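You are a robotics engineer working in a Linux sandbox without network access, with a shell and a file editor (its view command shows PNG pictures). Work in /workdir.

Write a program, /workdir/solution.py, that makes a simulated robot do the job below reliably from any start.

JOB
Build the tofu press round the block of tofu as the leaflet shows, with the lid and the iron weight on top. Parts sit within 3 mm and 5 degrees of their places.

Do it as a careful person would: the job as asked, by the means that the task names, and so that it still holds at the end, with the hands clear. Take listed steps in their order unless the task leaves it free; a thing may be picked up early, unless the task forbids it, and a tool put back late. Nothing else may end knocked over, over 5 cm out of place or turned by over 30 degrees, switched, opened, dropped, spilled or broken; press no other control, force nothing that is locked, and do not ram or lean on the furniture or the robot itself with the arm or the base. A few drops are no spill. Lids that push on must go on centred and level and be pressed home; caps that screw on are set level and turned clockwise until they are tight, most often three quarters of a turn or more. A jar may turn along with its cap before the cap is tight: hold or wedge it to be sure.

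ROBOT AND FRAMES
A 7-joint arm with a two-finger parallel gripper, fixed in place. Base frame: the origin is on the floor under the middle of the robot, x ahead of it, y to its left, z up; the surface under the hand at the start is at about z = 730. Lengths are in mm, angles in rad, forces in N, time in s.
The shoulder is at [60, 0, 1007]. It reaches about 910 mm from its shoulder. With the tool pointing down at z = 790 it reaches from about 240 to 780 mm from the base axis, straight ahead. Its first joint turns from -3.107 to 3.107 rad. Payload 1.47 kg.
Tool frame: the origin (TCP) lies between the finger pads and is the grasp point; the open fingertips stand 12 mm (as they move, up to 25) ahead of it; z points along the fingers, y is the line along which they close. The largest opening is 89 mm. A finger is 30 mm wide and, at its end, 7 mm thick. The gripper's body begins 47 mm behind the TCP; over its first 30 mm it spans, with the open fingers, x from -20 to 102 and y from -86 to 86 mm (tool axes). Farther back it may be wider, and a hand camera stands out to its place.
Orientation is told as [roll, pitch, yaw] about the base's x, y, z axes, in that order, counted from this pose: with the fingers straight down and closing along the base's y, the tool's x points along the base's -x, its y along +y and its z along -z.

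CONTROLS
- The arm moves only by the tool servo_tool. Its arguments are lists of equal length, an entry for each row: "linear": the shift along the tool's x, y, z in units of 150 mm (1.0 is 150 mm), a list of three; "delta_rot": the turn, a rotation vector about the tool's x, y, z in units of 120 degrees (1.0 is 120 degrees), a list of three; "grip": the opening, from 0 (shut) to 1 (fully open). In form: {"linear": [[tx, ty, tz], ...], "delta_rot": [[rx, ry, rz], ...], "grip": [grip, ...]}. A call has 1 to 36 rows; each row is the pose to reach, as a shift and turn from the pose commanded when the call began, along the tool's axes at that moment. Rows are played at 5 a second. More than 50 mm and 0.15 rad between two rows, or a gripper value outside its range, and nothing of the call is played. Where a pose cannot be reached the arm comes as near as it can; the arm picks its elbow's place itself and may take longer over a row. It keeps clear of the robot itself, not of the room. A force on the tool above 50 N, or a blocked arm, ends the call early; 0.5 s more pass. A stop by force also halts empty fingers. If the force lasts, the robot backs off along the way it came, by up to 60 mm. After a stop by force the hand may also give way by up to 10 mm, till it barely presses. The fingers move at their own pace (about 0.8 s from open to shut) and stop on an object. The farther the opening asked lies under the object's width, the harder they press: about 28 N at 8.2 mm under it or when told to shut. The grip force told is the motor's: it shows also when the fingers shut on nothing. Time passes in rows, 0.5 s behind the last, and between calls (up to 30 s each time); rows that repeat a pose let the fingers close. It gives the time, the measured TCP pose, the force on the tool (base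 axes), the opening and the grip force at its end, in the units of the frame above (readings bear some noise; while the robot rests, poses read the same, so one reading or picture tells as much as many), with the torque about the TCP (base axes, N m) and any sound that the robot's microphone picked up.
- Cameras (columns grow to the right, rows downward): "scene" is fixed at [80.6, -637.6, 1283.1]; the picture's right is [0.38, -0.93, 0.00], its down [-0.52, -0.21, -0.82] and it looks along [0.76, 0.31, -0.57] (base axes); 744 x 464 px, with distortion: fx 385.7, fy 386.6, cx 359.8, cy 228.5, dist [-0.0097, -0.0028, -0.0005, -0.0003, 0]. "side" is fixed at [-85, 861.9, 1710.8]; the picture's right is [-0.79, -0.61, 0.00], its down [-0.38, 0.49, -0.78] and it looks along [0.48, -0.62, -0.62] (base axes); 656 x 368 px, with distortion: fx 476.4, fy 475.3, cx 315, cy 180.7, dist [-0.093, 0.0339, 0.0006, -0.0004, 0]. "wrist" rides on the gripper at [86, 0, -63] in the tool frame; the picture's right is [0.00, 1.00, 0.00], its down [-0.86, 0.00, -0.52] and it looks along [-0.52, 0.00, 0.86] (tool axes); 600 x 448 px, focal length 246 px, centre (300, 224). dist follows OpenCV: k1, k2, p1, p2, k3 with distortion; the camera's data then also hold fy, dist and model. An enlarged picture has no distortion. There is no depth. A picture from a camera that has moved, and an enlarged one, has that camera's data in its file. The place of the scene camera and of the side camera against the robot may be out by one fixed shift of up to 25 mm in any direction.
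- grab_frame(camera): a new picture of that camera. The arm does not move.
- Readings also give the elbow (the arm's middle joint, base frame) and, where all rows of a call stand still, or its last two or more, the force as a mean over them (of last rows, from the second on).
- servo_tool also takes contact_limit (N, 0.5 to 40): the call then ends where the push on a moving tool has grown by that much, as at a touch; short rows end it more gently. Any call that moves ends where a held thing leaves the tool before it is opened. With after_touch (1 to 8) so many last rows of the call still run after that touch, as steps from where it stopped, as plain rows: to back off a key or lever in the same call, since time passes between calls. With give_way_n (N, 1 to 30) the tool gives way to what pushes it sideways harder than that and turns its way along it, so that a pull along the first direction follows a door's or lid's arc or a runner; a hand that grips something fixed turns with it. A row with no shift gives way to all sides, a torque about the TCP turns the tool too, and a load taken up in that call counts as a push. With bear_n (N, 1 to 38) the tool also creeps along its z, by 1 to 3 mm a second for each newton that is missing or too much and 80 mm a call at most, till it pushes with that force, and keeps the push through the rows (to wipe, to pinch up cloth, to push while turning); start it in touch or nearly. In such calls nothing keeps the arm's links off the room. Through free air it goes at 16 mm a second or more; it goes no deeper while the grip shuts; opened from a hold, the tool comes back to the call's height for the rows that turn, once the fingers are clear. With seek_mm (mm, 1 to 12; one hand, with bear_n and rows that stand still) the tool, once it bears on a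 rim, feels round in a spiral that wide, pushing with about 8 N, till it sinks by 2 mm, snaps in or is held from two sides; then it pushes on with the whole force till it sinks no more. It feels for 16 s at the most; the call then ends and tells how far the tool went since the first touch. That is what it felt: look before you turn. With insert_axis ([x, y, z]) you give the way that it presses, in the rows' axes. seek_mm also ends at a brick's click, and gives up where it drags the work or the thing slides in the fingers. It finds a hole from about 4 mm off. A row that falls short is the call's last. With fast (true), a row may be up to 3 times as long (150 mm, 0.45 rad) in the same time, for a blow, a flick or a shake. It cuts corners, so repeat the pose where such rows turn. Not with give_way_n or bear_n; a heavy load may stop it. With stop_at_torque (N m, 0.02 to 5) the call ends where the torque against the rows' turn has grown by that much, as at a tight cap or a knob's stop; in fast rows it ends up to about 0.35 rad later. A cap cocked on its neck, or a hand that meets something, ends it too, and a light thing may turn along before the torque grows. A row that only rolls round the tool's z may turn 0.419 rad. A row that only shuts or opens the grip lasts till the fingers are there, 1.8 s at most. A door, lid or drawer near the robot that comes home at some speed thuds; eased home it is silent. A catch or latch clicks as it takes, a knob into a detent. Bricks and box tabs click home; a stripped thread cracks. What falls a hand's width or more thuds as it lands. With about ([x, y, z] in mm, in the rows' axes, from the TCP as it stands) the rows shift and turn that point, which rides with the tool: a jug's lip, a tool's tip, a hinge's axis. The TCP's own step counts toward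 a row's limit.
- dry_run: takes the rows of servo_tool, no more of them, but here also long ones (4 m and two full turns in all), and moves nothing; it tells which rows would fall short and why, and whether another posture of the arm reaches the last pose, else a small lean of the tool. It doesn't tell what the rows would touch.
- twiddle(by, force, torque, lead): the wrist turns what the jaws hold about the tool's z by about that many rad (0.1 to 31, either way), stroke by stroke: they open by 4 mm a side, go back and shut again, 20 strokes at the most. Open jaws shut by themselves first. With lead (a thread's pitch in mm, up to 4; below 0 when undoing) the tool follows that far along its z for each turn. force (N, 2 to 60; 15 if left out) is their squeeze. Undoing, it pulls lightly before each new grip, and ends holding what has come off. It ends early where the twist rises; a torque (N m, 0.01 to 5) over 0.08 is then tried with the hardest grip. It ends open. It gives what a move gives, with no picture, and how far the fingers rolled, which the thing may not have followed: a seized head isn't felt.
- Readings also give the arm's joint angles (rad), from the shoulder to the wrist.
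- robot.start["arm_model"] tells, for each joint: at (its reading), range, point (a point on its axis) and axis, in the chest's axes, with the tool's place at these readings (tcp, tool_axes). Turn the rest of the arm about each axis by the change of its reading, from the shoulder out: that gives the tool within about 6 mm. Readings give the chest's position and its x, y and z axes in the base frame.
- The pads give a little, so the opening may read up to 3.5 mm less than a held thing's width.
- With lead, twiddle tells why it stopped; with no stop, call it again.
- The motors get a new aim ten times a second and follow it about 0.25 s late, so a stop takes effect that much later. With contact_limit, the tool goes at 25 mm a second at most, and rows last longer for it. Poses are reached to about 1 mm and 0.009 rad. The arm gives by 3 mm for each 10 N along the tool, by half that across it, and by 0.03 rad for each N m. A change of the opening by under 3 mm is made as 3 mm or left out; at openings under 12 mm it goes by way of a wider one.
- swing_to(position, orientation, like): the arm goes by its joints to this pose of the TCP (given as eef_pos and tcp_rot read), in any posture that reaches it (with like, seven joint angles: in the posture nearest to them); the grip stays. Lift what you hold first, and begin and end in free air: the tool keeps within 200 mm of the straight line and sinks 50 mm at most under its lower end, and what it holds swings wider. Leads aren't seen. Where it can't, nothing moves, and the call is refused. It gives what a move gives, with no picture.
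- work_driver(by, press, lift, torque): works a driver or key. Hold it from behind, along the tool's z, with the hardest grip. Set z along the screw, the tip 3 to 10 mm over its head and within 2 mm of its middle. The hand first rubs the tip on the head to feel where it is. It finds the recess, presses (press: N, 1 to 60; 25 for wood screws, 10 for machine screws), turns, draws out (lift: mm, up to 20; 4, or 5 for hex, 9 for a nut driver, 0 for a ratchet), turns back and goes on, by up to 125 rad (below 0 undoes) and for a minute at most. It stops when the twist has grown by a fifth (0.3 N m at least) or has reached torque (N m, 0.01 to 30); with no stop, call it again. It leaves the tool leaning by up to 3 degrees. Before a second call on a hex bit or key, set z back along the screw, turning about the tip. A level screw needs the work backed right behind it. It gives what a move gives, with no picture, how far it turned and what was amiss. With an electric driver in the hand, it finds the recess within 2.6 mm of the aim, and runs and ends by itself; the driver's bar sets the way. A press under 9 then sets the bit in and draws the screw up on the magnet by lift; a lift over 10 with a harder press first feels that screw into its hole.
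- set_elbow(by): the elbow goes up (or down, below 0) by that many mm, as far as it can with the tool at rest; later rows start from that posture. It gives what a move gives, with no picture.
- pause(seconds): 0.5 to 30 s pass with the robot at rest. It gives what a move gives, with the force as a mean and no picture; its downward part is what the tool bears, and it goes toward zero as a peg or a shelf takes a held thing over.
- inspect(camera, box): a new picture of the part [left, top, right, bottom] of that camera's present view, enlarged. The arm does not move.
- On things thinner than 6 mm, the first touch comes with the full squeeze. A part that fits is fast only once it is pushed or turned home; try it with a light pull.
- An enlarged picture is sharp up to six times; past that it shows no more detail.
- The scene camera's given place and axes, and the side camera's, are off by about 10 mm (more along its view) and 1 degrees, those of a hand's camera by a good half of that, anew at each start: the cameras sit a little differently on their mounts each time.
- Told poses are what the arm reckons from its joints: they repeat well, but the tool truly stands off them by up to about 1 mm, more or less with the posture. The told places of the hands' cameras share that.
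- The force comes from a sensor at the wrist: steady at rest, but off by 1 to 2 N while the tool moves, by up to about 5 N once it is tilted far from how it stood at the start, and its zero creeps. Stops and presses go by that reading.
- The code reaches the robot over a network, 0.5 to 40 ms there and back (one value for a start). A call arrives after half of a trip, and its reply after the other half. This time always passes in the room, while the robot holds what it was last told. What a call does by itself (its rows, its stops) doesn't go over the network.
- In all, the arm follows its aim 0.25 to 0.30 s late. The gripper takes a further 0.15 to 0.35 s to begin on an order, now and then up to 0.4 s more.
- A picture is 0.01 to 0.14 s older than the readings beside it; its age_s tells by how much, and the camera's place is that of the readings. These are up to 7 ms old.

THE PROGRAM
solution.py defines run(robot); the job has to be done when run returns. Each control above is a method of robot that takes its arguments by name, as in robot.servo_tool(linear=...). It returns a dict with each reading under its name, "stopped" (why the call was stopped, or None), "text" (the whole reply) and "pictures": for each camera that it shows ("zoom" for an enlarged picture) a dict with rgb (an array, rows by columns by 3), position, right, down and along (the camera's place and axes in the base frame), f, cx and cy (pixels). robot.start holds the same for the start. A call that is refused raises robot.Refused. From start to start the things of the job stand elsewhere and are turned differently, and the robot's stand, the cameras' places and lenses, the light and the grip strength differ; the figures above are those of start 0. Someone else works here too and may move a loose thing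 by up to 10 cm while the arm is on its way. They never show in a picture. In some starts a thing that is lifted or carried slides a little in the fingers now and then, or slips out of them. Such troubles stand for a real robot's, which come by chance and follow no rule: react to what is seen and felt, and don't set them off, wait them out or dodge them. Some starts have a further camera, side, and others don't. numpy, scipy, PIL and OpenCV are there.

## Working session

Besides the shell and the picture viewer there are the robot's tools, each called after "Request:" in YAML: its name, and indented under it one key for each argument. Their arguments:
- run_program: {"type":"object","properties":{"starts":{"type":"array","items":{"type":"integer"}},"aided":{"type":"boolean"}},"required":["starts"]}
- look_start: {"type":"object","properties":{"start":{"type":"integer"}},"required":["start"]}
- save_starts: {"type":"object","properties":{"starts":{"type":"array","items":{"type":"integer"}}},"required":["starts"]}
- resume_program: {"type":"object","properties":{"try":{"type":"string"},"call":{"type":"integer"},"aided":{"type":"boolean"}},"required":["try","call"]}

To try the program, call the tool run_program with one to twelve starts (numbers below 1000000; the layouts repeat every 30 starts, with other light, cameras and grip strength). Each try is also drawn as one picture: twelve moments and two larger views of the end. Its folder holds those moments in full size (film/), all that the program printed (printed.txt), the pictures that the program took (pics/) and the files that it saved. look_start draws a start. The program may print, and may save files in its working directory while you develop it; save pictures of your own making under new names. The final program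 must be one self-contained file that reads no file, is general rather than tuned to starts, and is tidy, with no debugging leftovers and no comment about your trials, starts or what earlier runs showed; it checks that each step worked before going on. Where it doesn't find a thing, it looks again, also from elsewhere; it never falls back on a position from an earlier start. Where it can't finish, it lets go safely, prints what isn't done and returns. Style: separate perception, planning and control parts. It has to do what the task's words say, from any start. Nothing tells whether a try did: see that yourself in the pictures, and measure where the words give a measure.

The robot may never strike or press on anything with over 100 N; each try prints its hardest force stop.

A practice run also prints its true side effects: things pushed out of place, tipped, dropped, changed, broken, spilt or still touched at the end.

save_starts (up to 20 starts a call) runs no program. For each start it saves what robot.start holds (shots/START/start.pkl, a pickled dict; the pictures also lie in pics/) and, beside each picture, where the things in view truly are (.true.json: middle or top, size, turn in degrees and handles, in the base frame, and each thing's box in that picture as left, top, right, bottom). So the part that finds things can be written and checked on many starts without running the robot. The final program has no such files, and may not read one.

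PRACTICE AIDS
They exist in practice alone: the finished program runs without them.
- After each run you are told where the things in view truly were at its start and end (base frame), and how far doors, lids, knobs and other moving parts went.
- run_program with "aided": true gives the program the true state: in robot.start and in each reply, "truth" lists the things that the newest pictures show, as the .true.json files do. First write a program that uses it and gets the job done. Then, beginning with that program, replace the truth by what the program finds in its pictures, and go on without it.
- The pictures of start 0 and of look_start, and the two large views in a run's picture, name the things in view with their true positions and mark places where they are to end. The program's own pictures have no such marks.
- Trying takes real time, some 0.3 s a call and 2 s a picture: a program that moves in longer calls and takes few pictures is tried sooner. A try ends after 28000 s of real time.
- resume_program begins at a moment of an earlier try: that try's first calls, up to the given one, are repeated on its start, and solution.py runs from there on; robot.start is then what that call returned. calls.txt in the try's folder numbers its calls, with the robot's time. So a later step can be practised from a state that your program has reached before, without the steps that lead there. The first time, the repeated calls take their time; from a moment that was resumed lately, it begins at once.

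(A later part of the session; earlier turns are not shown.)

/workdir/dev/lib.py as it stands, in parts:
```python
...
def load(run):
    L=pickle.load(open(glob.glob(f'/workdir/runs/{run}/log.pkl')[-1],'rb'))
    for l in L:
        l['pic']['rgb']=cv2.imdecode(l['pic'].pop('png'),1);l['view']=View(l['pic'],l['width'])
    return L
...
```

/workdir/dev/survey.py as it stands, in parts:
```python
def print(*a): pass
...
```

```bash
cd /workdir && cat parts/45_scene.py parts/55_grips.py
```

```text
# =============================================================================
# Perception: what is where
# =============================================================================

ON_TABLE = (12, 12, 1.0, FIXED, FIXED, 0.15)
STANDING = (12, 12, 2.5, 0.003, 0.003, 0.15)
LOOSE = (12, 12, 10, 0.15, 0.15, 0.15)
UNCALIBRATED = (12, 12, 12, 0.03, 0.03, 0.15)
BUILT_IN = (3, 3, 1.2, 0.003, 0.003, 0.03)
SEATED = (3, 3, 2, 0.02, 0.03, 0.05)
WIDE_REACHES = (10, 6, 3, 1.5, 1.5)
NEAR_REACHES = (5, 3, 1.5, 1.5)
SLIDES = [(sink, swing) for swing in (0, -7, 7) for sink in (0, 4, 9, 14)]

# The ways a part may lie, the usual one first: (roll in degrees, height over the table).
BOARD_RESTS = ((0, 8), (0, 0), (90, 0), (110, 0), (70, 0), (90, 20), (50, 10), (28, 10), (75, 26), (0, 24), (90, 80))
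RESTS = {
    TOFU: ((0, 4), (0, 26), (90, 4)),
    LONG: BOARD_RESTS,
    SHORT: BOARD_RESTS,
    LID: ((0, 0), (0, 16), (0, 74), (0, 96), (110, 0)),
    RING: ((0, 0), (0, 12), (0, 26), (0, 90), (90, 0)),
}


class Part:
    """A part of the press: where it is, and the places on the slab that it may take."""

    def __init__(self, shape, places):
        self.shape, self.places = shape, places
        self.name = shape.name
        self.pose = None
        self.place = None
        self.failed_grips = []

    def corners(self):
        return self.shape.corners(self.pose)


def looks_right(shape, colour):
    """Whether a colour, taken against the slab's grey, can be that of the part."""
    bright, red, blue = colour
    if shape is RING:
        return bright < -0.5
    if shape is TOFU:
        return bright > 0.45 and red < 0.14 or bright > -0.6 and red > -0.04 and 0.06 < red - blue < 0.42
    if shape is LID:
        return bright > -0.9 and red > 0.0 and red - blue > 0.12
    return bright > -0.9 and red > -0.08


def face_points(shape, pose):
    """Points spread over the part's upper face."""
    up = np.argmax(np.abs(pose[2, :3]))
    spread = [np.linspace(-0.33, 0.33, 4) if k != up else [0.5 * np.sign(pose[2, up])] for k in range(3)]
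    return carry(pose, np.array(list(itertools.product(*spread))) * shape.size - Z * shape.size[2] / 2)


def middle_of(shape, pose):
    return carry(pose, -Z * shape.size[2] / 2)


def levelled(pose, z=None):
    return level(pose[0, 3], pose[1, 3], pose[2, 3] if z is None else z, yaw_of(pose))


def facing(pose, like):
    """The pose of a symmetric thing, or that pose turned end for end, whichever is nearer to another."""
    return pose @ turn(Z, np.pi * (pose[:3, 0] @ like[:3, 0] < 0))


def is_home(shape, pose, goal, slack=1.0):
    """Whether a part is in its place, with some margin left for what the pictures cannot tell."""
    miss = (middle_of(shape, pose) - middle_of(shape, goal)) / slack
    angle = (tilt_of(pose) if shape is RING else gap(facing(pose, goal), goal)[1]) / slack
    return np.hypot(*miss[:2]) < 2.2 and -4.5 < miss[2] < 2.3 and angle < deg(1.6 if shape in BOARDS else 3.5)


def area_round(pose, reach):
    return [(centre - reach, centre + reach) for centre in pose[:2, 3]]


class Scene:
    def __init__(self):
        self.mount = NOMINAL_MOUNT
        self.table = TABLE_Z
        self.slab = self.rack = self.leaflet = self.grey = None
        self.spots = []
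        wall, lid = LONG.size[2] - GROOVE_DEPTH, TOFU_HEIGHT + LID_THICKNESS
        self.tofu = Part(TOFU, [shift(z=TOFU_HEIGHT)])
        grooves = [shift(0, s * GROOVE_Y, wall) for s in (-1, 1)]
        slots = [level(s * SLOT_X, 0, wall, deg(90)) for s in (-1, 1)]
        self.boards = [Part(LONG, grooves), Part(LONG, grooves), Part(SHORT, slots), Part(SHORT, slots)]
        self.lid = Part(LID, [shift(z=lid)])
        self.ring = Part(RING, [shift(z=lid + RING_HEIGHT)])
        self.parts = [self.tofu, *self.boards, self.lid, self.ring]
        self.racked = [(board, place) for board, (_, place) in zip(self.boards, RACK_PLACES)]
        self.press_lost = False

    def placed(self):
        return [part for part in self.parts if part.place is not None]

    def loose(self):
        return [part for part in self.parts if part.place is None]

    def missing(self):
        return ["slab"] * self.press_lost + [part.name for part in self.parts if part.pose is None]

    def free_places(self, part):
        taken = [other.place for other in self.placed()]
        return [place for place in part.places if not any(place is t for t in taken)]

    def set_slab(self, pose):
        """The parts that are built in move with the slab."""
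        for part in self.placed():
            part.pose = pose @ inverse(self.slab) @ part.pose
        self.slab = pose

    def boxes(self, without=(), grow=0.0):
        """Everything known that stands on the table."""
        things = [(SLAB, self.slab), (RACK, self.rack)] + [(p.shape, p.pose) for p in self.parts if p not in without]
        boxes = [b for shape, pose in things if pose is not None and shape not in without
                 for b in shape.boxes(pose, grow)]
        if self.leaflet is not None:
            sheet = self.leaflet @ rigid(np.c_[X, np.cross(LEAFLET_UP, X), LEAFLET_UP])
            boxes.append((sheet @ shift(0, 20, 150), np.array([210, 22, 150]) + grow))
        return boxes

    def press(self):
        """The slab with the parts that are built in, as one shape."""
        members = [(part.shape, inverse(self.slab) @ part.pose) for part in self.placed()]
        return joined("press", SLAB.size, [(SLAB, np.eye(4)), *members])

    # ---- following things from picture to picture

    def track(self, part, views, guess=None, reaches=WIDE_REACHES):
        """Fits a part near where it was last seen. A rigid part is taken as upright if that fits as well."""
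        guess = part.pose if guess is None else guess
        blockers = self.boxes([part], 1.5)
        fit = fit_shape(part.shape, guess, views, self.mount, LOOSE, blockers, reaches)
        if part.shape is not TOFU and min(tilt_of(guess), tilt_of(fit.pose)) < deg(4):
            start = levelled(guess if tilt_of(guess) < deg(4) else fit.pose)
            upright = fit_shape(part.shape, start, views, self.mount, STANDING, blockers, reaches)
            if upright.score > fit.score - 0.04:
                return upright
        return fit

    def track_held(self, part, view, grip):
        """Fits a part between the pads, where it can only slide and swing. Tofu is as narrow as the grip."""
        shape = make_tofu(view.opening) if part.shape is TOFU else part.shape
        pose = view.tool @ inverse(grip.squared(inverse(part.pose) @ view.tool))
        across = view.tool[:3, 1]
        up = max(pose[:3, :3].T, key=lambda axis: abs(axis[2]) - abs(axis @ across))
        up = up * np.sign(up[2])
        pads = rigid(np.c_[np.cross(across, up), across, up], carry(view.tool, Z * (fingertip(view.opening) - 10)))
        held = inverse(pads) @ pose
        model = joined(shape.name, shape.size, [(shape, held)])
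        freedom = (5, 1.2, 4, grip.play, 0.08, 0.1 if shape is LID else grip.play + 0.008)
        best = None
        for sink, swing in SLIDES:
            guess = pads @ turn(Y, deg(swing)) @ shift(z=-sink)
            fit = fit_shape(model, guess, [view], self.mount, freedom, self.boxes([part], 1.0), (6, 3, 1.5, 1.5))
            if fit.seen > 15 and (best is None or fit.score > best.score + 0.02):
                best = fit
            if best and best.score > 0.72 and gap(pads, best.pose)[0] < 2.5:
                break
        if best:
            best.pose = best.pose @ held
        return best

    def track_press(self, views):
        """Fits the slab with what is built on it. Returns whether it is about where it was."""
        anchor = levelled(self.slab, self.table + SLAB_HEIGHT)
        fit = fit_shape(self.press(), self.slab, views, self.mount, BUILT_IN,
                        self.boxes([SLAB, *self.placed()], 2.0), NEAR_REACHES, anchor=anchor)
        found = fit.score >= (0.5 if len(views) == 1 else 0.45)
        if found:
            self.set_slab(fit.pose)
        return found

    # ---- calibrating

    def sight_slab(self, view, area):
        """Where the slab seems to be in one view, before the camera is calibrated."""
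        fits = self.search(TableMap([view], self.mount, area), SLAB, shift(z=SLAB_HEIGHT), np.pi, UNCALIBRATED, count=2)
        return next((fit for fit in fits if fit.seen > 100 and fit.score > 0.36), None)

    def spot_slab(self, views):
        fits = [fit for fit in (self.sight_slab(view, WORK_AREA) for view in views) if fit]
        if fits:
            self.slab = levelled(max(fits, key=lambda fit: fit.score * min(fit.seen, 250)).pose, TABLE_Z + SLAB_HEIGHT)
        return bool(fits)

    def calibrate(self, close_views, wide_views):
        """Finds how the hand camera sits on its mount, and the table's height, from views of the slab."""
        sightings = [(view, self.sight_slab(view, area_round(self.slab, 160))) for view in close_views]
        sightings = [(view, facing(fit.pose, self.slab)) for view, fit in sightings if fit and fit.score > 0.55]
        if len(sightings) < 4:
            return False
        views, poses = zip(*sightings)
        mount, slab, error = hand_eye(views, poses, self.slab)
        fit = fit_shape(SLAB, slab, [*views, *wide_views], mount, (20, 20, 0.2, FIXED, FIXED, 0.1), (),
                        (3, 2, 1.5, 1.5), (3, 3, 3, 0.006, 0.006, 0.006))
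        if error > 1.0 or fit.score < 0.3:
            return False
        self.slab, self.mount, self.table = fit.pose, fit.mount, fit.pose[2, 3] - SLAB_HEIGHT
        middle = np.array([(x, y, 0) for x in range(-45, 46, 15) for y in (-18, -8, 8, 18)])
        self.grey = surface_colour(carry(self.slab, middle), views, self.mount)
        return True

    # ---- searching

    def search(self, table_map, shape, rest, sweep, freedom=ON_TABLE, without=(), count=3):
        """Fits of the likeliest places of a shape, the best first."""
        blockers = self.boxes([shape, *without], 1.5)
        fits = [fit_shape(shape, guess, table_map.views, self.mount, freedom, blockers, (8, 4, 2, 1.5))
                for guess in table_map.candidates(shape, raised(rest, self.table), sweep, count)]
        return sorted((fit for fit in fits if fit.seen > 15), key=lambda fit: -fit.score)

    def find_press(self, table_map):
        """Finds the slab again, with what is built on it."""
        fits = self.search(table_map, self.press(), shift(z=SLAB_HEIGHT), 2 * np.pi, without=[SLAB, *self.placed()])
        if not fits or fits[0].score < 0.45:
            return False
        self.set_slab(facing(fits[0].pose, self.slab))
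        return True

    def find_leaflet(self, table_map):
        fits = self.search(table_map, LEAFLET, np.eye(4), 2 * np.pi)
        if fits and fits[0].score > 0.35:
            self.leaflet = fits[0].pose

    def find_rack(self, table_map):
        """Finds the rack, with the boards that last stood in it."""
        members = [(RACK, np.eye(4))] + [(board.shape, place) for board, place in self.racked]
        fits = self.search(table_map, joined(RACK.name, RACK.size, members), shift(z=RACK.size[2]), 2 * np.pi,
                           without=[RACK, *self.boards])
        if fits and fits[0].score > 0.42:
            self.rack = fits[0].pose
            for board, place in self.racked:
                if board.pose is None:
                    board.pose = self.rack @ place

    def is_plausible(self, part, pose, views):
        """Whether the part can lie there: over the table, not inside another thing, and in its own colour."""
        shape = part.shape
        points = np.vstack([face_points(shape, pose), middle_of(shape, pose)])
        if depth_inside(points, self.boxes([part, RACK])) > 2.5 or shape.corners(pose)[:, 2].min() < self.table - 6:
            return False
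        colour = surface_colour(points[:-1], views, self.mount, self.boxes([part]))
        return colour is not None and looks_right(shape, colour - self.grey)

    def find_part(self, part, table_map):
        """Tries the ways that the part may lie and takes the best fit; a good upright one ends the search."""
        shape, views, best = part.shape, table_map.views, None
        least = 0.52 if shape in BOARDS else 0.42
        for roll, height in RESTS[shape]:
            sweep = 2 * np.pi if roll else np.pi * (shape is not RING)
            freedom = LOOSE if roll or height > 8 or shape is TOFU else STANDING
            for fit in self.search(table_map, shape, shape.lying(deg(roll), height), sweep, freedom, [part], 6):
                if fit.score > (best.score + 0.02 if best else least) and self.is_plausible(part, fit.pose, views):
                    best = fit
            if best and best.score > least + 0.1 and tilt_of(best.pose) < deg(10):
                break
        if best is None:
            return False
        flips = (0, np.pi) if shape in BOARDS else (0,)
        guesses = [best.pose @ about(-Z * shape.size[2] / 2, turn(X, flip)) for flip in flips]
        part.pose = max((self.track(part, views, guess, NEAR_REACHES) for guess in guesses), key=lambda f: f.score).pose
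        part.failed_grips = []
        return True

    def find_missing(self, table_map):
        """Searches for everything whose place is not known."""
        if self.press_lost:
            self.press_lost = not self.find_press(table_map)
        if self.leaflet is None:
            self.find_leaflet(table_map)
        if self.rack is None:
            self.find_rack(table_map)
        for part in self.loose():
            if part.pose is None:
                self.find_part(part, table_map)

    def forget_moved(self, views, centre, held=None):
        """Follows what has been pushed a little near a place, and forgets where the things that have gone were."""
        def near(pose):
            return pose is not None and np.hypot(*(pose - centre)[:2, 3]) < 260

        if near(self.slab):
            self.press_lost = not self.track_press(views)
        loose = [part for part in self.loose() if part is not held and part.pose is not None]
        if near(self.rack):
            places = [(part, inverse(self.rack) @ part.pose) for part in loose if part.shape in BOARDS]
            self.racked = [(b, place) for b, place in places if tilt_of(place) < 0.1 and np.abs(place[:3, 3]).max() < 85]
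            fit = fit_shape(RACK, self.rack, views, self.mount, ON_TABLE, self.boxes([RACK], 1.5), WIDE_REACHES)
            self.rack = fit.pose if fit.score > 0.4 else None
        for part in loose:
            if near(part.pose):
                fit = self.track(part, views)
                if fit.seen > 15:
                    part.pose = fit.pose if fit.score > 0.5 and self.is_plausible(part, fit.pose, views) else None

    # ---- judging

    def adopt(self, part):
        """Counts a loose part as built in if it sits in one of its free places."""
        for place in self.free_places(part):
            if is_home(part.shape, part.pose, self.slab @ place):
                part.place, part.pose = place, facing(self.slab @ place, part.pose)
                return True
        return False

    def track_seated(self, part, views):
        """Fits a part that should be in the press. Returns whether the views show it."""
        fit = fit_shape(part.shape, part.pose, views, self.mount, SEATED, self.boxes([part], 1.0), NEAR_REACHES)
        if fit.score >= 0.45:
            part.pose = fit.pose
        return fit.score >= 0.45

    def confirm(self, part, views):
        return self.track_press(views) and self.track_seated(part, views) and self.adopt(part)
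# =============================================================================
# Planning: the ways to hold each part
# =============================================================================

TWO_WAYS, ALL_ROUND = deg([0, 180]), deg(np.arange(0, 360, 15))
PAD = np.array([(x, 0, z) for x in np.linspace(-15, 15, 31) for z in np.linspace(-36, 0, 37)])
FLAT_DEPTH = 7.3


class Handling:
    """How a kind of part is gripped from above and put in.

    width: across the grip. opening: on the way in. top, depth: the fingers reach
    that deep under that height. offsets, spins: the grips to choose from.
    hovers: the heights over its place at which it is lined up. push: the force that seats it.
    """

    def __init__(self, width, opening, top, depth, offsets, spins, hovers, push):
        self.width, self.opening, self.top, self.depth = width, opening, top, depth
        self.offsets, self.spins, self.hovers, self.push = offsets, spins, hovers, push


HANDLING = {
    TOFU: Handling(56, FULL_OPENING, 0, 38, (0, -8, 8), TWO_WAYS, (45, 12), 2.0),
    LONG: Handling(9, 36, 0, 18, (0, -15, 15, -30, 30), TWO_WAYS, (70, 14), 10.0),
    SHORT: Handling(9, 36, 0, 18, (0,), TWO_WAYS, (80, 41), 10.0),
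    LID: Handling(18, 50, PEG_HEIGHT, 38, (0,), ALL_ROUND, (60, 30), 2.0),
    RING: Handling(56, FULL_OPENING, 0, 23, (0,), ALL_ROUND, (68,), 3.0),
}


class Grip:
    """A way to hold a part.

    pose: the tool in the part's frame. width: between the pads. opening, parting: on
    the way in and out. settle: how the part moves as the fingers shut on it.
    shallow: only the fingertips hold it.
    """

    def __init__(self, shape, pose, width, opening, parting, cost, settle=np.eye(4), shallow=False):
        self.shape, self.pose, self.cost, self.settle, self.shallow = shape, pose, cost, settle, shallow
        self.width, self.opening, self.parting = width, opening, parting
        self.play = 0.03 if shallow else 0.02 if shape is TOFU else 0.005

    def tool(self, part):
        return part.pose @ self.settle @ self.pose

    def squared(self, pose):
        """The nearest tool pose in the part's frame at which both pads lie flat on it."""
        across = unit(pose[:3, 1] * (1, 1, 0)) if self.shape in (LID, RING) else self.pose[:3, 1]
        slip = self.pose[:3, 3] @ self.pose[:3, 1] - pose[:3, 3] @ across
        return rigid(rotation(np.cross(pose[:3, 1], across)) @ pose[:3, :3], pose[:3, 3] + slip * across)


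def pinch(width, depth, backward, pitch):
    """The tool over a face at z = 0 that its fingers pass by `depth`, and the x of the pad's points below the face."""
    pose = tool_pose(NONE, np.pi * backward, deg(pitch))
    pad = carry(pose, PAD + Z * fingertip(width))
    drop = -depth - pad[:, 2].min()
    return raised(pose, drop), pad[pad[:, 2] + drop < 0, 0]


def pitch_cost(pitch):
    return 0.4 * abs(pitch) - 0.3 * min(pitch, 0)


def top_grips(shape):
    """Grips from above, with which a part can go into its place. The fingers may tip a board toward them."""
    handling = HANDLING[shape]
    leans = (0, -3, 3, -5, 5, -7, 7, -10, 10) if shape in BOARDS else (0,)
    for pitch in range(-10, 56, 5):
        pose, bite = pinch(handling.width, handling.depth + 2 * abs(np.sin(deg(pitch))), False, pitch)
        for offset, spin, lean in itertools.product(handling.offsets, handling.spins, leans):
            tipped = about((0, -np.sign(lean) * THICKNESS / 2, -shape.size[2]), turn(X, deg(lean)))
            yield Grip(shape, level(offset, 0, handling.top, spin) @ shift(-bite.mean()) @ pose, handling.width,
                       handling.opening, handling.width + 12,
                       pitch_cost(pitch) + 0.25 * abs(offset) + 2.0 * abs(lean), tipped)


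def flat_grips(board):
    """Grips on a board that lies on a face: across its height, or across the tab between a slot and its end.

    A board held by a tab can be turned upright.
    """
    length, _, height = board.size
    tab = length / 2 - board.slot_x - SLOT_WIDTH / 2
    outward = Z if board.slots_up else -Z
    for side, backward, pitch in itertools.product((-1, 1), (False, True), range(-25, 61, 5)):
        normal = Y * side
        face = rigid(np.c_[np.cross(Z, normal), Z, normal], normal * THICKNESS / 2 - Z * height / 2)
        pose, bite = pinch(height, FLAT_DEPTH, backward, pitch)
        for offset in (0, -20, 20):
            yield Grip(board, face @ shift(offset - bite.mean()) @ pose, height, FULL_OPENING, FULL_OPENING,
                       pitch_cost(pitch) + 0.25 * abs(offset), shallow=True)
        pose, bite = pinch(tab, FLAT_DEPTH, backward, pitch)
        for end in (-1, 1):
            place = normal * THICKNESS / 2 + X * end * (length - tab) / 2 - Z * SLOT_DEPTH
            face = rigid(np.c_[outward, np.cross(normal, outward), normal], place)
            start = max(2.5, 14 - np.ptp(bite) / 2) if board.slots_up else 2.5
            yield Grip(board, face @ shift(start - bite.min()) @ pose, tab, tab + 2.8, tab + 2.8,
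                       15 + 0.1 * abs(pitch) - 0.3 * min(pitch, 0), shallow=True)


def dragging_grips(tofu):
    """Grips that reach farther than one that lifts: near the tofu's end, leaning over it, or at a slant.

    Fingers that shut at a slant turn the tofu.
    """
    breadth, depth = tofu.size[1], 40.0
    for pitch, roll in itertools.product(range(0, 61, 10), (0, -15, 15, -21, 21, -26, 26)):
        cos, sin = np.cos(deg(roll)), abs(np.sin(deg(roll)))
        width = breadth * cos + depth * sin
        pose, bite = pinch(width, (depth * cos - breadth * sin) / 2, False, pitch)
        pose = shift(-bite.mean(), 0, -depth / 2) @ turn(X, deg(roll)) @ pose
        for offset, slant, spin in itertools.product((0, 20, 35), (0, -12, 12, -24, 24), TWO_WAYS):
            end = turn(Z, spin) @ shift(offset)
            cost = 0.2 * pitch + 0.5 * abs(roll) + 0.1 * offset + 0.6 * abs(slant)
            yield Grip(tofu, end @ pose, width, FULL_OPENING, FULL_OPENING, cost, about(end[:3, 3], turn(Z, deg(slant))))
```

```bash
cd /workdir && cat parts/70_arm.py; ls dev; cat mk.sh; cat dev/hook.py 2>/dev/null
```

```text
# =============================================================================
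# Control: the arm, the gripper and the hand camera
# =============================================================================

MAX_ROWS = 36


class Trouble(Exception):
    """A step did not work out."""


class Stuck(Exception):
    """The job cannot be finished."""


class Arm:
    def __init__(self, robot):
        self.robot = robot
        self.kinematics = Kinematics(robot.start)
        self.reading = robot.start
        self.opening = FULL_OPENING
        self.offsets = []
        self.pictured, self.still = None, True
        self.first_view = self.note(View(robot.start["pictures"]["wrist"], self.width))
        self.aim = self.pose

    @property
    def width(self):
        return self.reading["width"]

    @property
    def force(self):
        return np.array(self.reading["ft_force"])

    @property
    def pose(self):
        """The tool's pose, on the scale of the hand camera's told places, which are the finer ones."""
        if self.pictured is not None:
            return self.pictured
        offset, pose = np.mean(self.offsets[-12:], axis=0), self.told_pose()
        return rigid(rotation(offset[3:]) @ pose[:3, :3], pose[:3, 3] + offset[:3])

    def told_pose(self):
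        turned = Rotation.from_euler("xyz", self.reading["tcp_rot"]).as_matrix()
        return rigid(turned @ TOOL_DOWN, self.reading["eef_pos"])

    def note(self, view):
        if self.pictured is None:
            told = self.told_pose()
            self.offsets.append(np.r_[(view.tool - told)[:3, 3], rotvec(view.tool[:3, :3] @ told[:3, :3].T)])
        self.pictured = view.tool
        return view

    def take(self, reading, aim):
        """Keeps track of the commanded pose, from which the rows of the next call count."""
        self.reading, self.pictured, self.still = reading, None, False
        distance, angle = gap(aim, self.pose)
        if reading["stopped"] or distance > 3.5 or angle > 0.02:
            self.aim = self.pose
        elif gap(aim, self.aim)[0] > 10:
            self.aim = aim @ twist(0.25 * untwist(inverse(aim) @ self.pose))
        else:
            self.aim = aim
        return reading["stopped"]

    def settle(self):
        """Lets the arm come to rest; the force is then a mean."""
        if not self.still:
            self.reading, self.still = self.robot.pause(seconds=0.7), True

    def picture(self, box=None):
        self.settle()
        if box is None:
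            picture = self.robot.grab_frame(camera="wrist")["pictures"]["wrist"]
        else:
            picture = self.robot.inspect(camera="wrist", box=[int(b) for b in box])["pictures"]["zoom"]
        return self.note(View(picture, self.width))

    def close_up(self, points, mount, margin=12.0):
        """An enlarged picture of these points, and of a margin (mm) round them."""
        self.settle()
        lens = self.first_view
        pixels, depth = lens.project(mount, carry(lens.tool @ inverse(self.pose), points))
        rim = (margin * lens.f / np.maximum(depth, 30))[:, None]
        low = np.clip((pixels - rim).min(0), 0, lens.size - 80)
        high = np.clip((pixels + rim).max(0), low + 75, lens.size)
        return self.picture(np.r_[low, high])

    def play(self, poses, **options):
        """Plays one call of rows. Returns why it was stopped, or None."""
        steps = np.array([untwist(inverse(self.aim) @ pose) for pose in poses])
        try:
            reading = self.robot.servo_tool(
                linear=(steps[:, :3] / 150).tolist(), delta_rot=(steps[:, 3:] / deg(120)).tolist(),
                grip=[float(np.clip(self.opening / FULL_OPENING, 0, 1))] * len(poses), **options)
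        except self.robot.Refused as refusal:
            raise Trouble(f"a move was refused ({refusal})") from refusal
        return self.take(reading, poses[-1])

    def follow(self, poses, **options):
        """Plays a path in as few calls as the limits of a call allow."""
        while poses:
            count = 1
            while count < min(len(poses), MAX_ROWS) and gap(self.aim, poses[count])[1] < 2.8:
                count += 1
            stopped = self.play(poses[:count], **options)
            if stopped:
                return stopped
            poses = poses[count:]
        return None

    def lower(self, top, depth, limit, step=0.8):
        """Goes to a pose close by, then slowly straight down until a touch."""
        count = int(np.clip(depth / step, 3, MAX_ROWS - 1))
        return self.play([raised(top, -depth * i / count) for i in range(count + 1)], contact_limit=limit)

    def wiggle(self, radius, force):
        """Bears down lightly and circles, so that a part that has caught on a rim finds its way in."""
        radii = np.interp(np.arange(24), (0, 8, 17, 22), (0.3, radius, radius, 0))
        rows = [shift(*rotation(Z * i * np.pi / 4) @ X * r) @ self.aim for i, r in enumerate(radii)]
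        stopped = self.play(rows, bear_n=force, insert_axis=(-self.aim[2, :3]).tolist())
        self.aim = self.pose
        return stopped

    def swing(self, target):
        """Goes by the joints into the plain posture. Returns whether it got there."""
        angles = Rotation.from_matrix(target[:3, :3] @ TOOL_DOWN).as_euler("xyz")
        try:
            reading = self.robot.swing_to(position=target[:3, 3].tolist(), orientation=angles.tolist(),
                                          like=self.kinematics.posture(target))
        except self.robot.Refused:
            return False
        return not self.take(reading, target)

    def grip(self, opening):
        self.opening = opening
        return self.play([self.aim] * 2)
base0.py
cal0.py
cal9.pkl
ed.py
hook.py
lib.py
mkseat.py
model.py
mounts.pkl
rec.py
seat_state.py
seat_test.py
sf.py
survey.py
t1.py
t10.py
t11.py
t12.py
t13.py
t14.py
t15.py
t16.py
t17.py
t18.py
t19.py
t2.py
t20.py
t3.py
t4.py
t5.py
t6.py
t7.py
t8.py
t9.py
tr.py
vis0.py
x1.py
#!/bin/bash
# mk.sh [final]
cd /workdir
python3 - "$@" <<'P'
import glob,sys
s='\n\n\n'.join(open(f).read().strip('\n') for f in sorted(glob.glob('parts/*.py')))+'\n'
if 'final' not in sys.argv: s+=open('dev/hook.py').read()
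for a in sys.argv[1:]:
    if a!='final': s+=open(a).read()
compile(s,'solution.py','exec');open('solution.py','w').write(s)
P


# ---- development only
import pickle,time,traceback,sys
np.set_printoptions(precision=2,suppress=True,linewidth=220)
_LOG=[];_PICS=[];_FITS=[]
def L(*a): _LOG.append(' '.join(str(x) for x in a))
def show(T): return '[%.2f %.2f %.2f] yaw %.2f tilt %.2f'%(*T[:3,3],np.degrees(yaw_of(T)),np.degrees(tilt_of(T)))
def tw(T):
    s=untwist(T);return '(%.2f %.2f %.2f | %.2f %.2f %.2f)'%(*s[:3],*np.degrees(s[3:]))
class Rec:
    def __init__(s,robot): s.r=robot;s.start=robot.start;s.Refused=robot.Refused;s.n=0;s.width=robot.start['width'];s.truth=None;s.known={}
    def __getattr__(s,name):
        def f(**kw):
            r=getattr(s.r,name)(**kw);s.n+=1;s.width=r.get('width',s.width)
            if name in('servo_tool','swing_to'):
                t=r['text'];snd=[l for l in t.split('\n') if 'sound' in l.lower() or 'heard' in l.lower()]
                L('   #%d %s rows %d %s t%.1f pos %s F %s w %.1f gf %.1f %s %s'%(s.n,name[:5],len(kw.get('grip',[])),{k:v for k,v in kw.items() if k not in('linear','delta_rot','grip','position','orientation','like','insert_axis')} or '',r['time_s'],np.array(r['eef_pos']),np.array(r['ft_force']),r['width'],r['grasp_force'],r['stopped'] or '',snd or ''))
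            for p in (r.get('pictures') or {}).values():
                q={k:v for k,v in p.items() if k!='rgb'};q['png']=cv2.imencode('.png',p['rgb'])[1]
                _PICS.append(dict(tag='',n=s.n,pic=q,width=s.width,zoom=name=='inspect',truth=r.get('truth')));s.truth=r.get('truth')
            if name in('grab_frame','inspect'):
                for t in r.get('truth') or []:
                    k=s.known.setdefault(t['name'],[])
                    if k and min(np.linalg.norm(np.array(t['centre'])-c) for c in k)>6: L('   TRUTH',t['name'],t['centre'],t.get('yaw'),'tilt',t.get('tilt'))
                    k.append(t['centre'])
            return r
        return f
_vi=View.__init__
def _v(self,p,o): _vi(self,p,o);self.idx=len(_PICS)-1
View.__init__=_v
_fs=fit_shape
def fit_shape(shape,guess,views,mount,freedom,blockers=(),*a,**k):
    f=_fs(shape,guess,views,mount,freedom,blockers,*a,**k)
    who=sys._getframe(1).f_code.co_name
    _FITS.append(dict(name=shape.name,samples=None if shape in (SLAB,TOFU,LONG,SHORT,LID,RING,LEAFLET) else shape.samples.astype('f4'),solids=shape.solids,guess=guess,pose=f.pose,mount=f.mount,views=[v.idx for v in views],blockers=list(blockers),freedom=freedom,score=f.score,who=who,a=a,k=k))
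    if who=='track_held' and getattr(_fs,'last',-9)==views[0].idx and f.score<=_fs.best+.02: return f
    _fs.last=views[0].idx;_fs.best=f.score
    if who=='<listcomp>': who='astray'
    if who!='search' or f.score>.45:
        tr=''
        for t in (_PICS[views[-1].idx]['truth'] or []) if len(views)<3 else []:
            if (shape.name.split()[0] in t['name'] and 'plate' not in t['name'] or shape.name=='press' and 'slab' in t['name']) and np.hypot(*(np.array(t['centre'][:2])-f.pose[:2,3]))<25: tr='true %s %s top %s'%(t['centre'],t.get('yaw'),t['foot_top_z'][1])
        L('  fit%d %s %s sc %.2f n %.0f %s d %s %s'%(len(_FITS)-1,who,shape.name,f.score,f.seen,show(f.pose),tw(inverse(guess)@f.pose),tr))
    return f
def _wrap(name):
    g=getattr(Job,name)
    def h(self,*a,**k):
        L('>',name,self.part.name if self.part else '',*([self.purpose,'w%.1f'%self.grip.width,'grasp '+tw(self.grip.pose@rigid(TOOL_DOWN))+tw(self.grip.settle),'spare %.0f'%self.arm.kinematics.spare_reach(self.grip.tool(self.part)),show(self.part.pose)] if name=='take' else []))
        try: return g(self,*a,**k)
        except (Trouble,Stuck) as e: L('! Trouble in',name,e);raise
    setattr(Job,name,h)
for _n in [n for n in vars(Job) if not n.startswith('_') and callable(vars(Job)[n]) and n not in('felt','follow','go','look','sight_held','sight_press','sight','build','creep','rise','stand_back','line_up','choose','approach','release','fingers_hold','move','lift','wide_view','search_on')]: _wrap(_n)
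_home=is_home
def is_home(shape,pose,goal,*a):
    r=_home(shape,pose,goal,*a)
    if gap(pose,goal)[0]<30: L('  HOME',sys._getframe(1).f_code.co_name,shape.name,r,tw(inverse(goal@shift(z=-shape.size[2]/2))@facing(pose,goal)@shift(z=-shape.size[2]/2)))
    return r
_play=Arm.play
def _p(self,poses,*a,**k):
    r=_play(self,poses,*a,**k);_LOG[-1]+=' err '+tw(inverse(poses[-1])@self.pose);return r
Arm.play=_p
_run=run
def run(robot):
    t0=time.time()
    try: _run(Rec(robot))
    except Exception: L(traceback.format_exc());print(traceback.format_exc()[-600:])
    finally:
        L('real',time.time()-t0);open('log.txt','w').write('\n'.join(_LOG));pickle.dump(dict(pics=_PICS,fits=_FITS),open('log.pkl','wb'))
```

```bash
cd /workdir && cat > dev/tr.py <<'E'
import pickle,sys,glob
# tr.py NAME RUN... : truth history with exact name
for run in sys.argv[2:]:
    D=pickle.load(open(f'/workdir/runs/{run}/log.pkl','rb'));last=None;o=[]
    for p in D['pics']:
        c=[(t['centre'],t.get('yaw'),t.get('tilt')) for t in p['truth'] or [] if sys.argv[1] in t['name'] and 'plate' not in t['name'] and ('press' not in t['name'] or 'press' in sys.argv[1])]
        if c and c!=last: o.append('#%d %s'%(p['n'],c));last=c
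    print(run,'\n  '+'\n  '.join(o[:14]))
E
python3 - <<'E'
import pickle
D=pickle.load(open('/workdir/runs/033_start2/log.pkl','rb'))
print({t['name'] for p in D['pics'] for t in p['truth'] or []})
print([t for t in D['pics'][-1]['truth']])
E
python3 dev/tr.py tofu 033_start2 033_start6 033_start7 033_start8 033_start1
```

```text
{'blue tofu plate', 'grooved stone slab', 'leaflet', 'short mould board', 'long mould board', 'iron ring weight', 'pressing lid', 'firm tofu block', 'board holder'}
[{'name': 'grooved stone slab', 'centre': [513.0, 75.0, 743.0], 'size': [210.0, 140.0, 26.0], 'yaw': -27.0, 'tilt': 0, 'foot_top_z': [730.0, 756.0]}, {'name': 'firm tofu block', 'centre': [515.0, 79.0, 780.0], 'size': [110.0, 56.0, 48.0], 'yaw': 153.0, 'tilt': 0, 'foot_top_z': [756.0, 804.0]}, {'name': 'long mould board', 'centre': [530.0, 107.0, 787.0], 'size': [170.0, 9.0, 78.0], 'yaw': 153.0, 'tilt': 0, 'foot_top_z': [748.0, 826.0]}, {'name': 'short mould board', 'centre': [569.0, 47.0, 791.0], 'size': [122.0, 9.0, 70.0], 'yaw': -117.0, 'tilt': 1, 'foot_top_z': [756.0, 826.0]}, {'name': 'long mould board', 'centre': [497.0, 43.0, 787.0], 'size': [170.0, 9.0, 78.0], 'yaw': 153.0, 'tilt': 0, 'foot_top_z': [748.0, 826.0]}, {'name': 'short mould board', 'centre': [458.0, 104.0, 791.0], 'size': [122.0, 9.0, 70.0], 'yaw': -117.0, 'tilt': 0, 'foot_top_z': [756.0, 826.0]}, {'name': 'pressing lid', 'centre': [514.0, 75.0, 839.0], 'size': [113.0, 61.0, 70.0], 'yaw': 153.0, 'tilt': 0, 'foot_top_z': [804.0, 874.0]}, {'name': 'iron ring weight', 'centre': [514.0, 75.0, 831.0], 'size': [56.0, 56.0, 30.0], 'yaw': -22.0, 'tilt': 0, 'foot_top_z': [816.0, 846.0]}, {'name': 'blue tofu plate', 'centre': [454.0, -153.0, 734.0], 'size': [160.0, 100.0, 9.0], 'yaw': -98.0, 'tilt': 0, 'foot_top_z': [730.0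, 739.0]}, {'name': 'board holder', 'centre': [588.0, 341.0, 740.0], 'size': [180.0, 200.0, 20.0], 'yaw': -93.0, 'tilt': 0, 'foot_top_z': [730.0, 750.0]}, {'name': 'leaflet', 'centre': [923.0, 55.0, 863.0], 'size': [420.0, 193.0, 265.0], 'yaw': -96.0, 'tilt': 0, 'foot_top_z': [730.0, 995.0]}]
033_start2 
  #4 [([410.0, -113.0, 763.0], 116.0, 0)]
  #48 [([409.0, -112.0, 871.0], 117.0, 0)]
  #51 [([512.0, 75.0, 851.0], 153.0, 0)]
  #54 [([513.0, 75.0, 826.0], 153.0, 0)]
  #58 [([513.0, 75.0, 793.0], 153.0, 0)]
  #63 [([513.0, 75.0, 780.0], 153.0, 0)]
  #166 [([510.0, 76.0, 780.0], 153.0, 0)]
  #187 [([510.0, 77.0, 779.0], 153.0, 0)]
  #195 [([511.0, 78.0, 779.0], 153.0, 0)]
  #203 [([511.0, 79.0, 780.0], 153.0, 0)]
  #246 [([511.0, 79.0, 779.0], 153.0, 0)]
  #250 [([512.0, 80.0, 779.0], 153.0, 0)]
  #262 [([512.0, 80.0, 780.0], 153.0, 0)]
  #311 [([513.0, 79.0, 780.0], 153.0, 0)]
033_start6 
  #4 [([498.0, -279.0, 760.0], -70.0, 5)]
  #47 [([497.0, -279.0, 878.0], -70.0, 6)]
  #50 [([513.0, -2.0, 851.0], 2.0, 0)]
  #53 [([513.0, -2.0, 826.0], 2.0, 0)]
  #57 [([513.0, -2.0, 792.0], 2.0, 1)]
  #62 [([513.0, -2.0, 780.0], 2.0, 0)]
  #142 [([514.0, 1.0, 780.0], 1.0, 0)]
  #237 [([515.0, 1.0, 779.0], 1.0, 0)]
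  #243 [([515.0, 1.0, 780.0], 1.0, 0)]
033_start7 
  #4 [([709.0, 92.0, 754.0], 87.0, 0)]
  #47 [([709.0, 91.0, 872.0], 87.0, 0)]
  #51 [([549.0, 39.0, 851.0], -76.0, 0)]
  #54 [([549.0, 39.0, 826.0], -76.0, 0)]
  #58 [([549.0, 39.0, 793.0], -76.0, 0)]
  #63 [([549.0, 38.0, 780.0], -76.0, 0)]
  #204 [([550.0, 35.0, 780.0], -76.0, 0)]
  #230 [([551.0, 36.0, 779.0], -76.0, 0)]
  #234 [([551.0, 36.0, 780.0], -76.0, 0)]
  #255 [([552.0, 36.0, 780.0], -76.0, 0)]
033_start8 
  #4 [([549.0, -258.0, 758.0], -11.0, 10)]
  #47 [([549.0, -258.0, 876.0], -11.0, 9)]
  #50 [([671.0, 121.0, 851.0], 12.0, 0)]
  #53 [([672.0, 121.0, 826.0], 12.0, 0)]
  #57 [([672.0, 120.0, 793.0], 12.0, 0)]
  #62 [([672.0, 120.0, 780.0], 12.0, 0)]
  #68 [([672.0, 121.0, 780.0], 12.0, 0)]
  #200 [([674.0, 121.0, 780.0], 12.0, 0)]
  #226 [([675.0, 121.0, 780.0], 12.0, 0)]
  #230 [([675.0, 121.0, 780.0], 13.0, 0)]
  #266 [([675.0, 121.0, 780.0], 12.0, 0)]
033_start1 
  #4 [([441.0, -81.0, 762.0], 147.0, 8)]
  #47 [([441.0, -81.0, 882.0], 147.0, 8)]
  #50 [([467.0, 139.0, 851.0], -108.0, 0)]
  #53 [([467.0, 139.0, 826.0], -108.0, 0)]
  #57 [([467.0, 138.0, 793.0], -108.0, 0)]
  #62 [([467.0, 137.0, 780.0], -108.0, 0)]
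  #68 [([468.0, 137.0, 780.0], -108.0, 0)]
  #168 [([467.0, 135.0, 780.0], -109.0, 0)]
  #190 [([467.0, 134.0, 780.0], -109.0, 0)]
  #200 [([467.0, 134.0, 779.0], -109.0, 0)]
  #204 [([468.0, 133.0, 779.0], -109.0, 0)]
  #208 [([469.0, 133.0, 779.0], -109.0, 0)]
  #212 [([470.0, 132.0, 779.0], -108.0, 0)]
  #216 [([470.0, 132.0, 780.0], -108.0, 0)]
```

```bash
cd /workdir && grep -nE "^>|^!|HOME|#(1[5-9][0-9]|20[0-9]) " runs/033_start2/log.txt | sed -E 's/stopped in row ([0-9]*): the force on the tool changed.*got/TOUCH\1/; s/\{.contact_limit.: ([0-9.]*)\}/cl\1/; s/ servo rows / r/; s/; the commanded pose is now the measured one//; s/ err .*//' | awk '/#150 /{p=1} /#205 /{p=0} p' | cut -c1-190
```

```text
(no output)
```

```bash
cd /workdir && cat parts/20_models.py | sed -n 95,211p; ./sm 033_start6 033_start7 033_start8
```

```text
            slab.mark((s * 53 + 0.9 * inner, -23, 0), (s * 53 + 0.9 * inner, 23, 0), -X * inner, spacing=2.5)
            wall = s * GROOVE_Y + inner * 4.8
            slab.mark((-83, wall, -1.2), (83, wall, -1.2), Y * inner, 0.5)
        for y in (-GROOVE_Y, GROOVE_Y):
            slab.mark((s * 85.3, y - 3.5, -1.2), (s * 85.3, y + 3.5, -1.2), X * s, 0.5, spacing=2.0)
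    return slab


def make_board(name, length, height, slot_x, slots_up):
    board = Shape(name, length, THICKNESS, height, tone=1)
    board.slot_x, board.slots_up = slot_x, slots_up
    end, face, bevel = length / 2, THICKNESS / 2, 2.0
    near, far = slot_x - SLOT_WIDTH / 2, slot_x + SLOT_WIDTH / 2
    out, mouth, back = (Z, 0.0, -height) if slots_up else (-Z, -height, 0.0)
    floor, throat = mouth - SLOT_DEPTH * out[2], mouth - bevel * out[2]

    def across(x, z, first, second, crease):
        board.line((x, 1 - face, z), (x, face - 1, z), first, second, crease=crease, spacing=1.0)

    for s in (-1, 1):
        y = s * face
        for a, b in ((-end, -far - bevel), (bevel - near, near - bevel), (far + bevel, end)):
            board.line((a + 1, y, mouth), (b - 1, y, mouth), out, Y * s, crease=0.6 * slots_up)
        for e in (-1, 1):
            board.line((e * (near + 1), y, floor), (e * (far - 1), y, floor), out, Y * s, crease=0.3)
        board.line((1 - end, y, back), (end - 1, y, back), -out, Y * s, crease=0.6 * (not slots_up))
        across(s * end, 0, Z, X * s, 0.6)
        across(s * end, -height, -Z, X * s, 0.0)
        for e in (-1, 1):
            board.line((e * end, y, -1), (e * end, y, 1 - height), X * e, Y * s, crease=0.3)
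        for x, side in ((s * near, s), (s * far, -s)):
            slope = unit(X * side + out)
            across(x - side * bevel, mouth, out, slope, 0.4)
            across(x, throat, slope, X * side, 0.6)
            for e in (-1, 1):
                board.line((x, e * face, throat), (x, e * face, floor + 2 * out[2]), X * side, Y * e, crease=0.3)
    for a, b in ((-end, -far), (-near, near), (far, end)):
        board.solid((a, -face, min(throat, back)), (b, face, max(throat, back)))
        board.solid((a + bevel * (a > -end), -face, -height), (b - bevel * (b < end), face, 0))
    board.solid((-end, -face, min(floor, back)), (end, face, max(floor, back)))
    return board


def make_tofu(width=56.0):
    return Shape("tofu", 110, width, TOFU_HEIGHT, tone=1).block(radius=3.0, foot=0.7)


def make_lid():
    lid = Shape("lid", 113, 61, LID_THICKNESS, tone=1).block(radius=1.5, crease=0.0, foot=0.5)
    lid.tone = 0
    lid.barrel(PEG_RADIUS, 3, PEG_HEIGHT - 4, 0.5)
    lid.rim(PEG_RADIUS, PEG_HEIGHT - 2.5, Z, outline=0.5, crease=0.3, spacing=2.0)
    lid.rim(PEG_RADIUS - 2.5, PEG_HEIGHT, Z, outline=0.5, crease=0.3, spacing=2.0)
    lid.solid((-PEG_RADIUS + 1, -PEG_RADIUS + 1, 0), (PEG_RADIUS - 1, PEG_RADIUS - 1, PEG_HEIGHT - 2.5))
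    return lid


def make_ring():
    ring = Shape("ring weight", 2 * RING_RADIUS, 2 * RING_RADIUS, RING_HEIGHT, tone=-1)
    ring.rim(RING_RADIUS, -1.0, Z, crease=0.3)
    ring.rim(RING_RADIUS, 1.0 - RING_HEIGHT, -Z, outline=0.4)
    ring.barrel(RING_RADIUS, 2 - RING_HEIGHT, -2, 0.6)
    ring.rim(12.0, 0.0, Z, outward=-1, bright=1, outline=0.3, crease=0.3)
    ring.solid((-20, -20, -RING_HEIGHT), (20, 20, 0))
    return ring


def make_leaflet():
    """A sheet that leans back; its origin is the middle of its lower edge."""
    leaflet = Shape("leaflet", 420, 193, 0, tone=1)
    leaflet.line((-208, 0, 2), (208, 0, 2), Z, Z, bright=Y, crease=1.0, spacing=8.0)
    for s in (-1, 1):
        foot = np.array([s * 210, 0, 2])
        leaflet.line(foot, foot + 200 * LEAFLET_UP, Z, Z, bright=-X * s, crease=1.0, spacing=8.0)
    return leaflet


def joined(name, size, members):
    """One shape out of several (shape, pose) pairs."""
    whole = Shape(name, *size)
    for shape, pose in members:
        samples = shape.samples.copy()
        samples[:, :15] = (samples[:, :15].reshape(-1, 5, 3) @ pose[:3, :3].T).reshape(-1, 15)
        samples[:, :3] += pose[:3, 3]
        whole.samples = np.vstack([whole.samples, samples])
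        whole.solids += shape.boxes(pose)
    return whole


SLAB = make_slab()
TOFU = make_tofu()
LONG = make_board("long board", 170, 78, SLOT_X, slots_up=True)
SHORT = make_board("short board", 122, 70, GROOVE_Y, slots_up=False)
LID = make_lid()
RING = make_ring()
RACK = Shape("rack", 180, 200, 20, tone=1).block(radius=0.5, foot=0.5)
RACK_PLACES = [(board, shift(0, y, RACK_FLOOR + board.size[2] - RACK.size[2]))
               for board, y in ((LONG, 78), (LONG, 26), (SHORT, -26), (SHORT, -78))]
LEAFLET = make_leaflet()
BOARDS = (LONG, SHORT)


def fingertip(opening):
    """How far the fingertips stand ahead of the TCP: they swing on 55 mm links."""
    return np.sqrt(55.0 ** 2 - (35.5 - (FULL_OPENING - opening) / 2) ** 2) - 30.0


def finger_boxes(tool, opening, grow=0.0):
    """The fingers as boxes, which grow everywhere but at the pads."""
    tip, boxes = fingertip(opening), []
    for s in (-1, 1):
        for near, far, inner, outer in ((0, 14, 0, 7), (14, 42, 0, 14), (42, 90, 4, 34)):
            centre = (0, s * (opening + inner + outer + grow) / 2, tip - (near + far) / 2)
            half = (15 + grow, (outer - inner + grow) / 2, (far - near) / 2 + grow)
            boxes.append((tool @ shift(*centre), np.array(half)))
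    return boxes

== 033_start6
> survey 
> take tofu insert w56.0 grasp (0.0 0.0 -16.4 | 0.0 0.0 0.0) spare 217 [495.3 -277.9 781.8]
  HOME seat tofu True (-0.0 0.1 -0.2 | 0.1 -0.2 0.1)
> take long board insert w9.0 grasp (0.0 0.0 6.8 | 0.0 0.0 0.0) spare 53 [689.6 224.5 813.9]
  HOME seat long board True (-0.7 -0.2 0.2 | -0.1 0.1 -0.3)
  HOME adopt long board False (0.4 1.2 -0.3 | 1.6 -0.5 -0.2)
> views_round long board
> take long board insert w9.0 grasp (2.1 0.0 8.7 | 0.0 10.0 0.0) spare 19 [741.6 223.3 813.9]
  HOME seat long board True (-0.1 0.0 -0.3 | -0.0 0.1 0.1)
> take short board insert w9.0 grasp (0.0 0.0 6.8 | 0.0 0.0 0.0) spare 149 [585.6 226.9 805.9]
  HOME seat short board True (0.3 0.4 -0.0 | -0.0 0.1 -0.0)
> take short board insert w9.0 grasp (0.0 0.0 6.8 | 0.0 0.0 0.0) spare 102 [637.6 225.7 805.9]
  HOME seat short board True (0.6 -0.3 -0.9 | -0.1 0.1 0.2)
> take lid insert w18.0 grasp (0.0 0.0 45.0 | 0.0 0.0 105.0) spare 52 [732.3 -28.4 739.6]
  HOME seat lid True (0.1 1.2 -1.6 | 0.3 0.3 -0.2)
> take ring weight insert w56.0 grasp (-0.5 0.3 -0.3 | -6.5 1.7 149.8) spare 18 [742.3 -256.3 756.3]
  HOME seat ring weight True (-0.4 -0.1 0.1 | 0.0 0.2 -0.1)
> views_round ring weight
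real 509.003072357178
== 033_start7
> survey 
> take tofu insert w56.0 grasp (0.0 0.0 -16.4 | 0.0 0.0 180.0) spare 69 [708.2 92.7 776.5]
  HOME seat tofu True (0.3 -0.1 -0.8 | 0.1 -0.1 -0.0)
> take long board insert w9.0 grasp (0.0 0.0 6.8 | 0.0 0.0 0.0) spare 165 [510.2 326.1 815.0]
   #95 r24 {'bear_n': 2.5} t164.7 pos [584.8  47.8 830.7] F [-0.5  0.2  2. ] w 8.6 gf 27.2  
  HOME seat long board True (0.0 -0.6 -0.5 | 0.1 0.0 0.0)
> take long board insert w9.0 grasp (0.0 0.0 6.8 | 0.0 0.0 0.0) spare 115 [558.7 344.8 815.0]
   #130 r24 {'bear_n': 2.5} t221.3 pos [512.5  30.1 830.4] F [1.1 1.5 2.4] w 8.6 gf 26.9  
  HOME seat long board True (0.4 0.0 -0.7 | 0.0 0.1 -0.2)
> take short board insert w9.0 grasp (0.0 0.0 6.8 | 0.0 0.0 0.0) spare 184 [413.1 288.7 807.0]
  HOME seat short board True (-0.5 0.3 -0.1 | 0.0 0.3 0.3)
> take short board insert w9.0 grasp (0.0 0.0 6.8 | 0.0 0.0 0.0) spare 216 [461.7 307.4 807.0]
  HOME seat short board True (0.2 0.4 -0.5 | 0.1 0.3 0.1)
> take lid insert w18.0 grasp (0.0 0.0 45.0 | 0.0 0.0 75.0) spare 60 [716.8 -99.7 741.6]
  HOME seat lid False (-0.3 -1.6 -2.4 | -3.6 0.6 1.5)
  HOME seat lid True (-0.0 1.9 -0.5 | 0.3 -0.1 -0.1)
  HOME adopt lid False (-0.1 2.4 -1.2 | 0.2 0.0 -0.1)
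> views_round lid
> take ring weight insert w56.0 grasp (-3.1 0.8 2.0 | -35.7 4.7 161.3) spare 26 [814.0 -255.6 757.9]
  HOME seat ring weight True (0.5 0.7 -0.4 | -0.0 -0.1 -0.3)
> views_round ring weight
real 560.791127967834
== 033_start8
> survey 
> take tofu insert w56.0 grasp (0.0 0.0 -16.4 | 0.0 0.0 0.0) spare 157 [548.1 -262.5 780.5]
  HOME seat tofu True (-0.3 0.6 -0.5 | -0.2 0.0 -0.0)
> take long board insert w9.0 grasp (0.0 0.0 6.8 | 0.0 0.0 0.0) spare 117 [572.5 318.9 814.4]
   #92 r24 {'bear_n': 2.5} t154.5 pos [679.8  84.4 831.6] F [0.3 1.  1.1] w 8.9 gf 25.1  
  HOME seat long board True (0.0 0.1 0.0 | -0.0 -0.1 -0.1)
> take long board insert w9.0 grasp (0.0 0.0 6.8 | 0.0 0.0 0.0) spare 73 [624.5 319.5 814.4]
  HOME seat long board True (-0.4 -0.2 0.0 | -0.1 0.0 -0.2)
> take short board insert w9.0 grasp (0.0 0.0 6.8 | 0.0 0.0 0.0) spare 204 [468.5 317.7 806.4]
  HOME seat short board True (0.2 -0.6 -0.0 | -0.1 0.1 0.0)
> take short board insert w9.0 grasp (0.0 0.0 6.8 | 0.0 0.0 0.0) spare 162 [520.5 318.3 806.4]
  HOME seat short board True (-0.3 -0.4 -0.0 | 0.1 0.1 0.0)
> take lid insert w18.0 grasp (0.0 0.0 45.0 | 0.0 0.0 105.0) spare 162 [473.4 141.3 740.7]
  HOME seat lid False (0.1 -0.5 -1.1 | 3.4 1.1 1.0)
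   #243 r24 {'bear_n': 2.5} t366.7 pos [672.4 120.1 876.8] F [0.3 0.9 2.3] w 17.6 gf 25.8  
   #244 r24 {'bear_n': 2.5} t372.0 pos [672.1 120.2 876.4] F [-1.   0.2  2.4] w 17.6 gf 25.9  
  HOME seat lid False (-0.6 -3.5 22.1 | -0.2 0.2 0.4)
  HOME seat lid True (0.0 -1.3 -0.2 | 0.2 -0.1 -0.1)
> take ring weight insert w56.0 grasp (0.0 0.0 -1.4 | 0.0 0.0 150.0) spare 33 [686.5 -292.0 757.2]
  HOME seat ring weight True (-0.1 0.1 -0.0 | 0.0 0.4 0.3)
> views_round ring weight
real 571.148902702332
```

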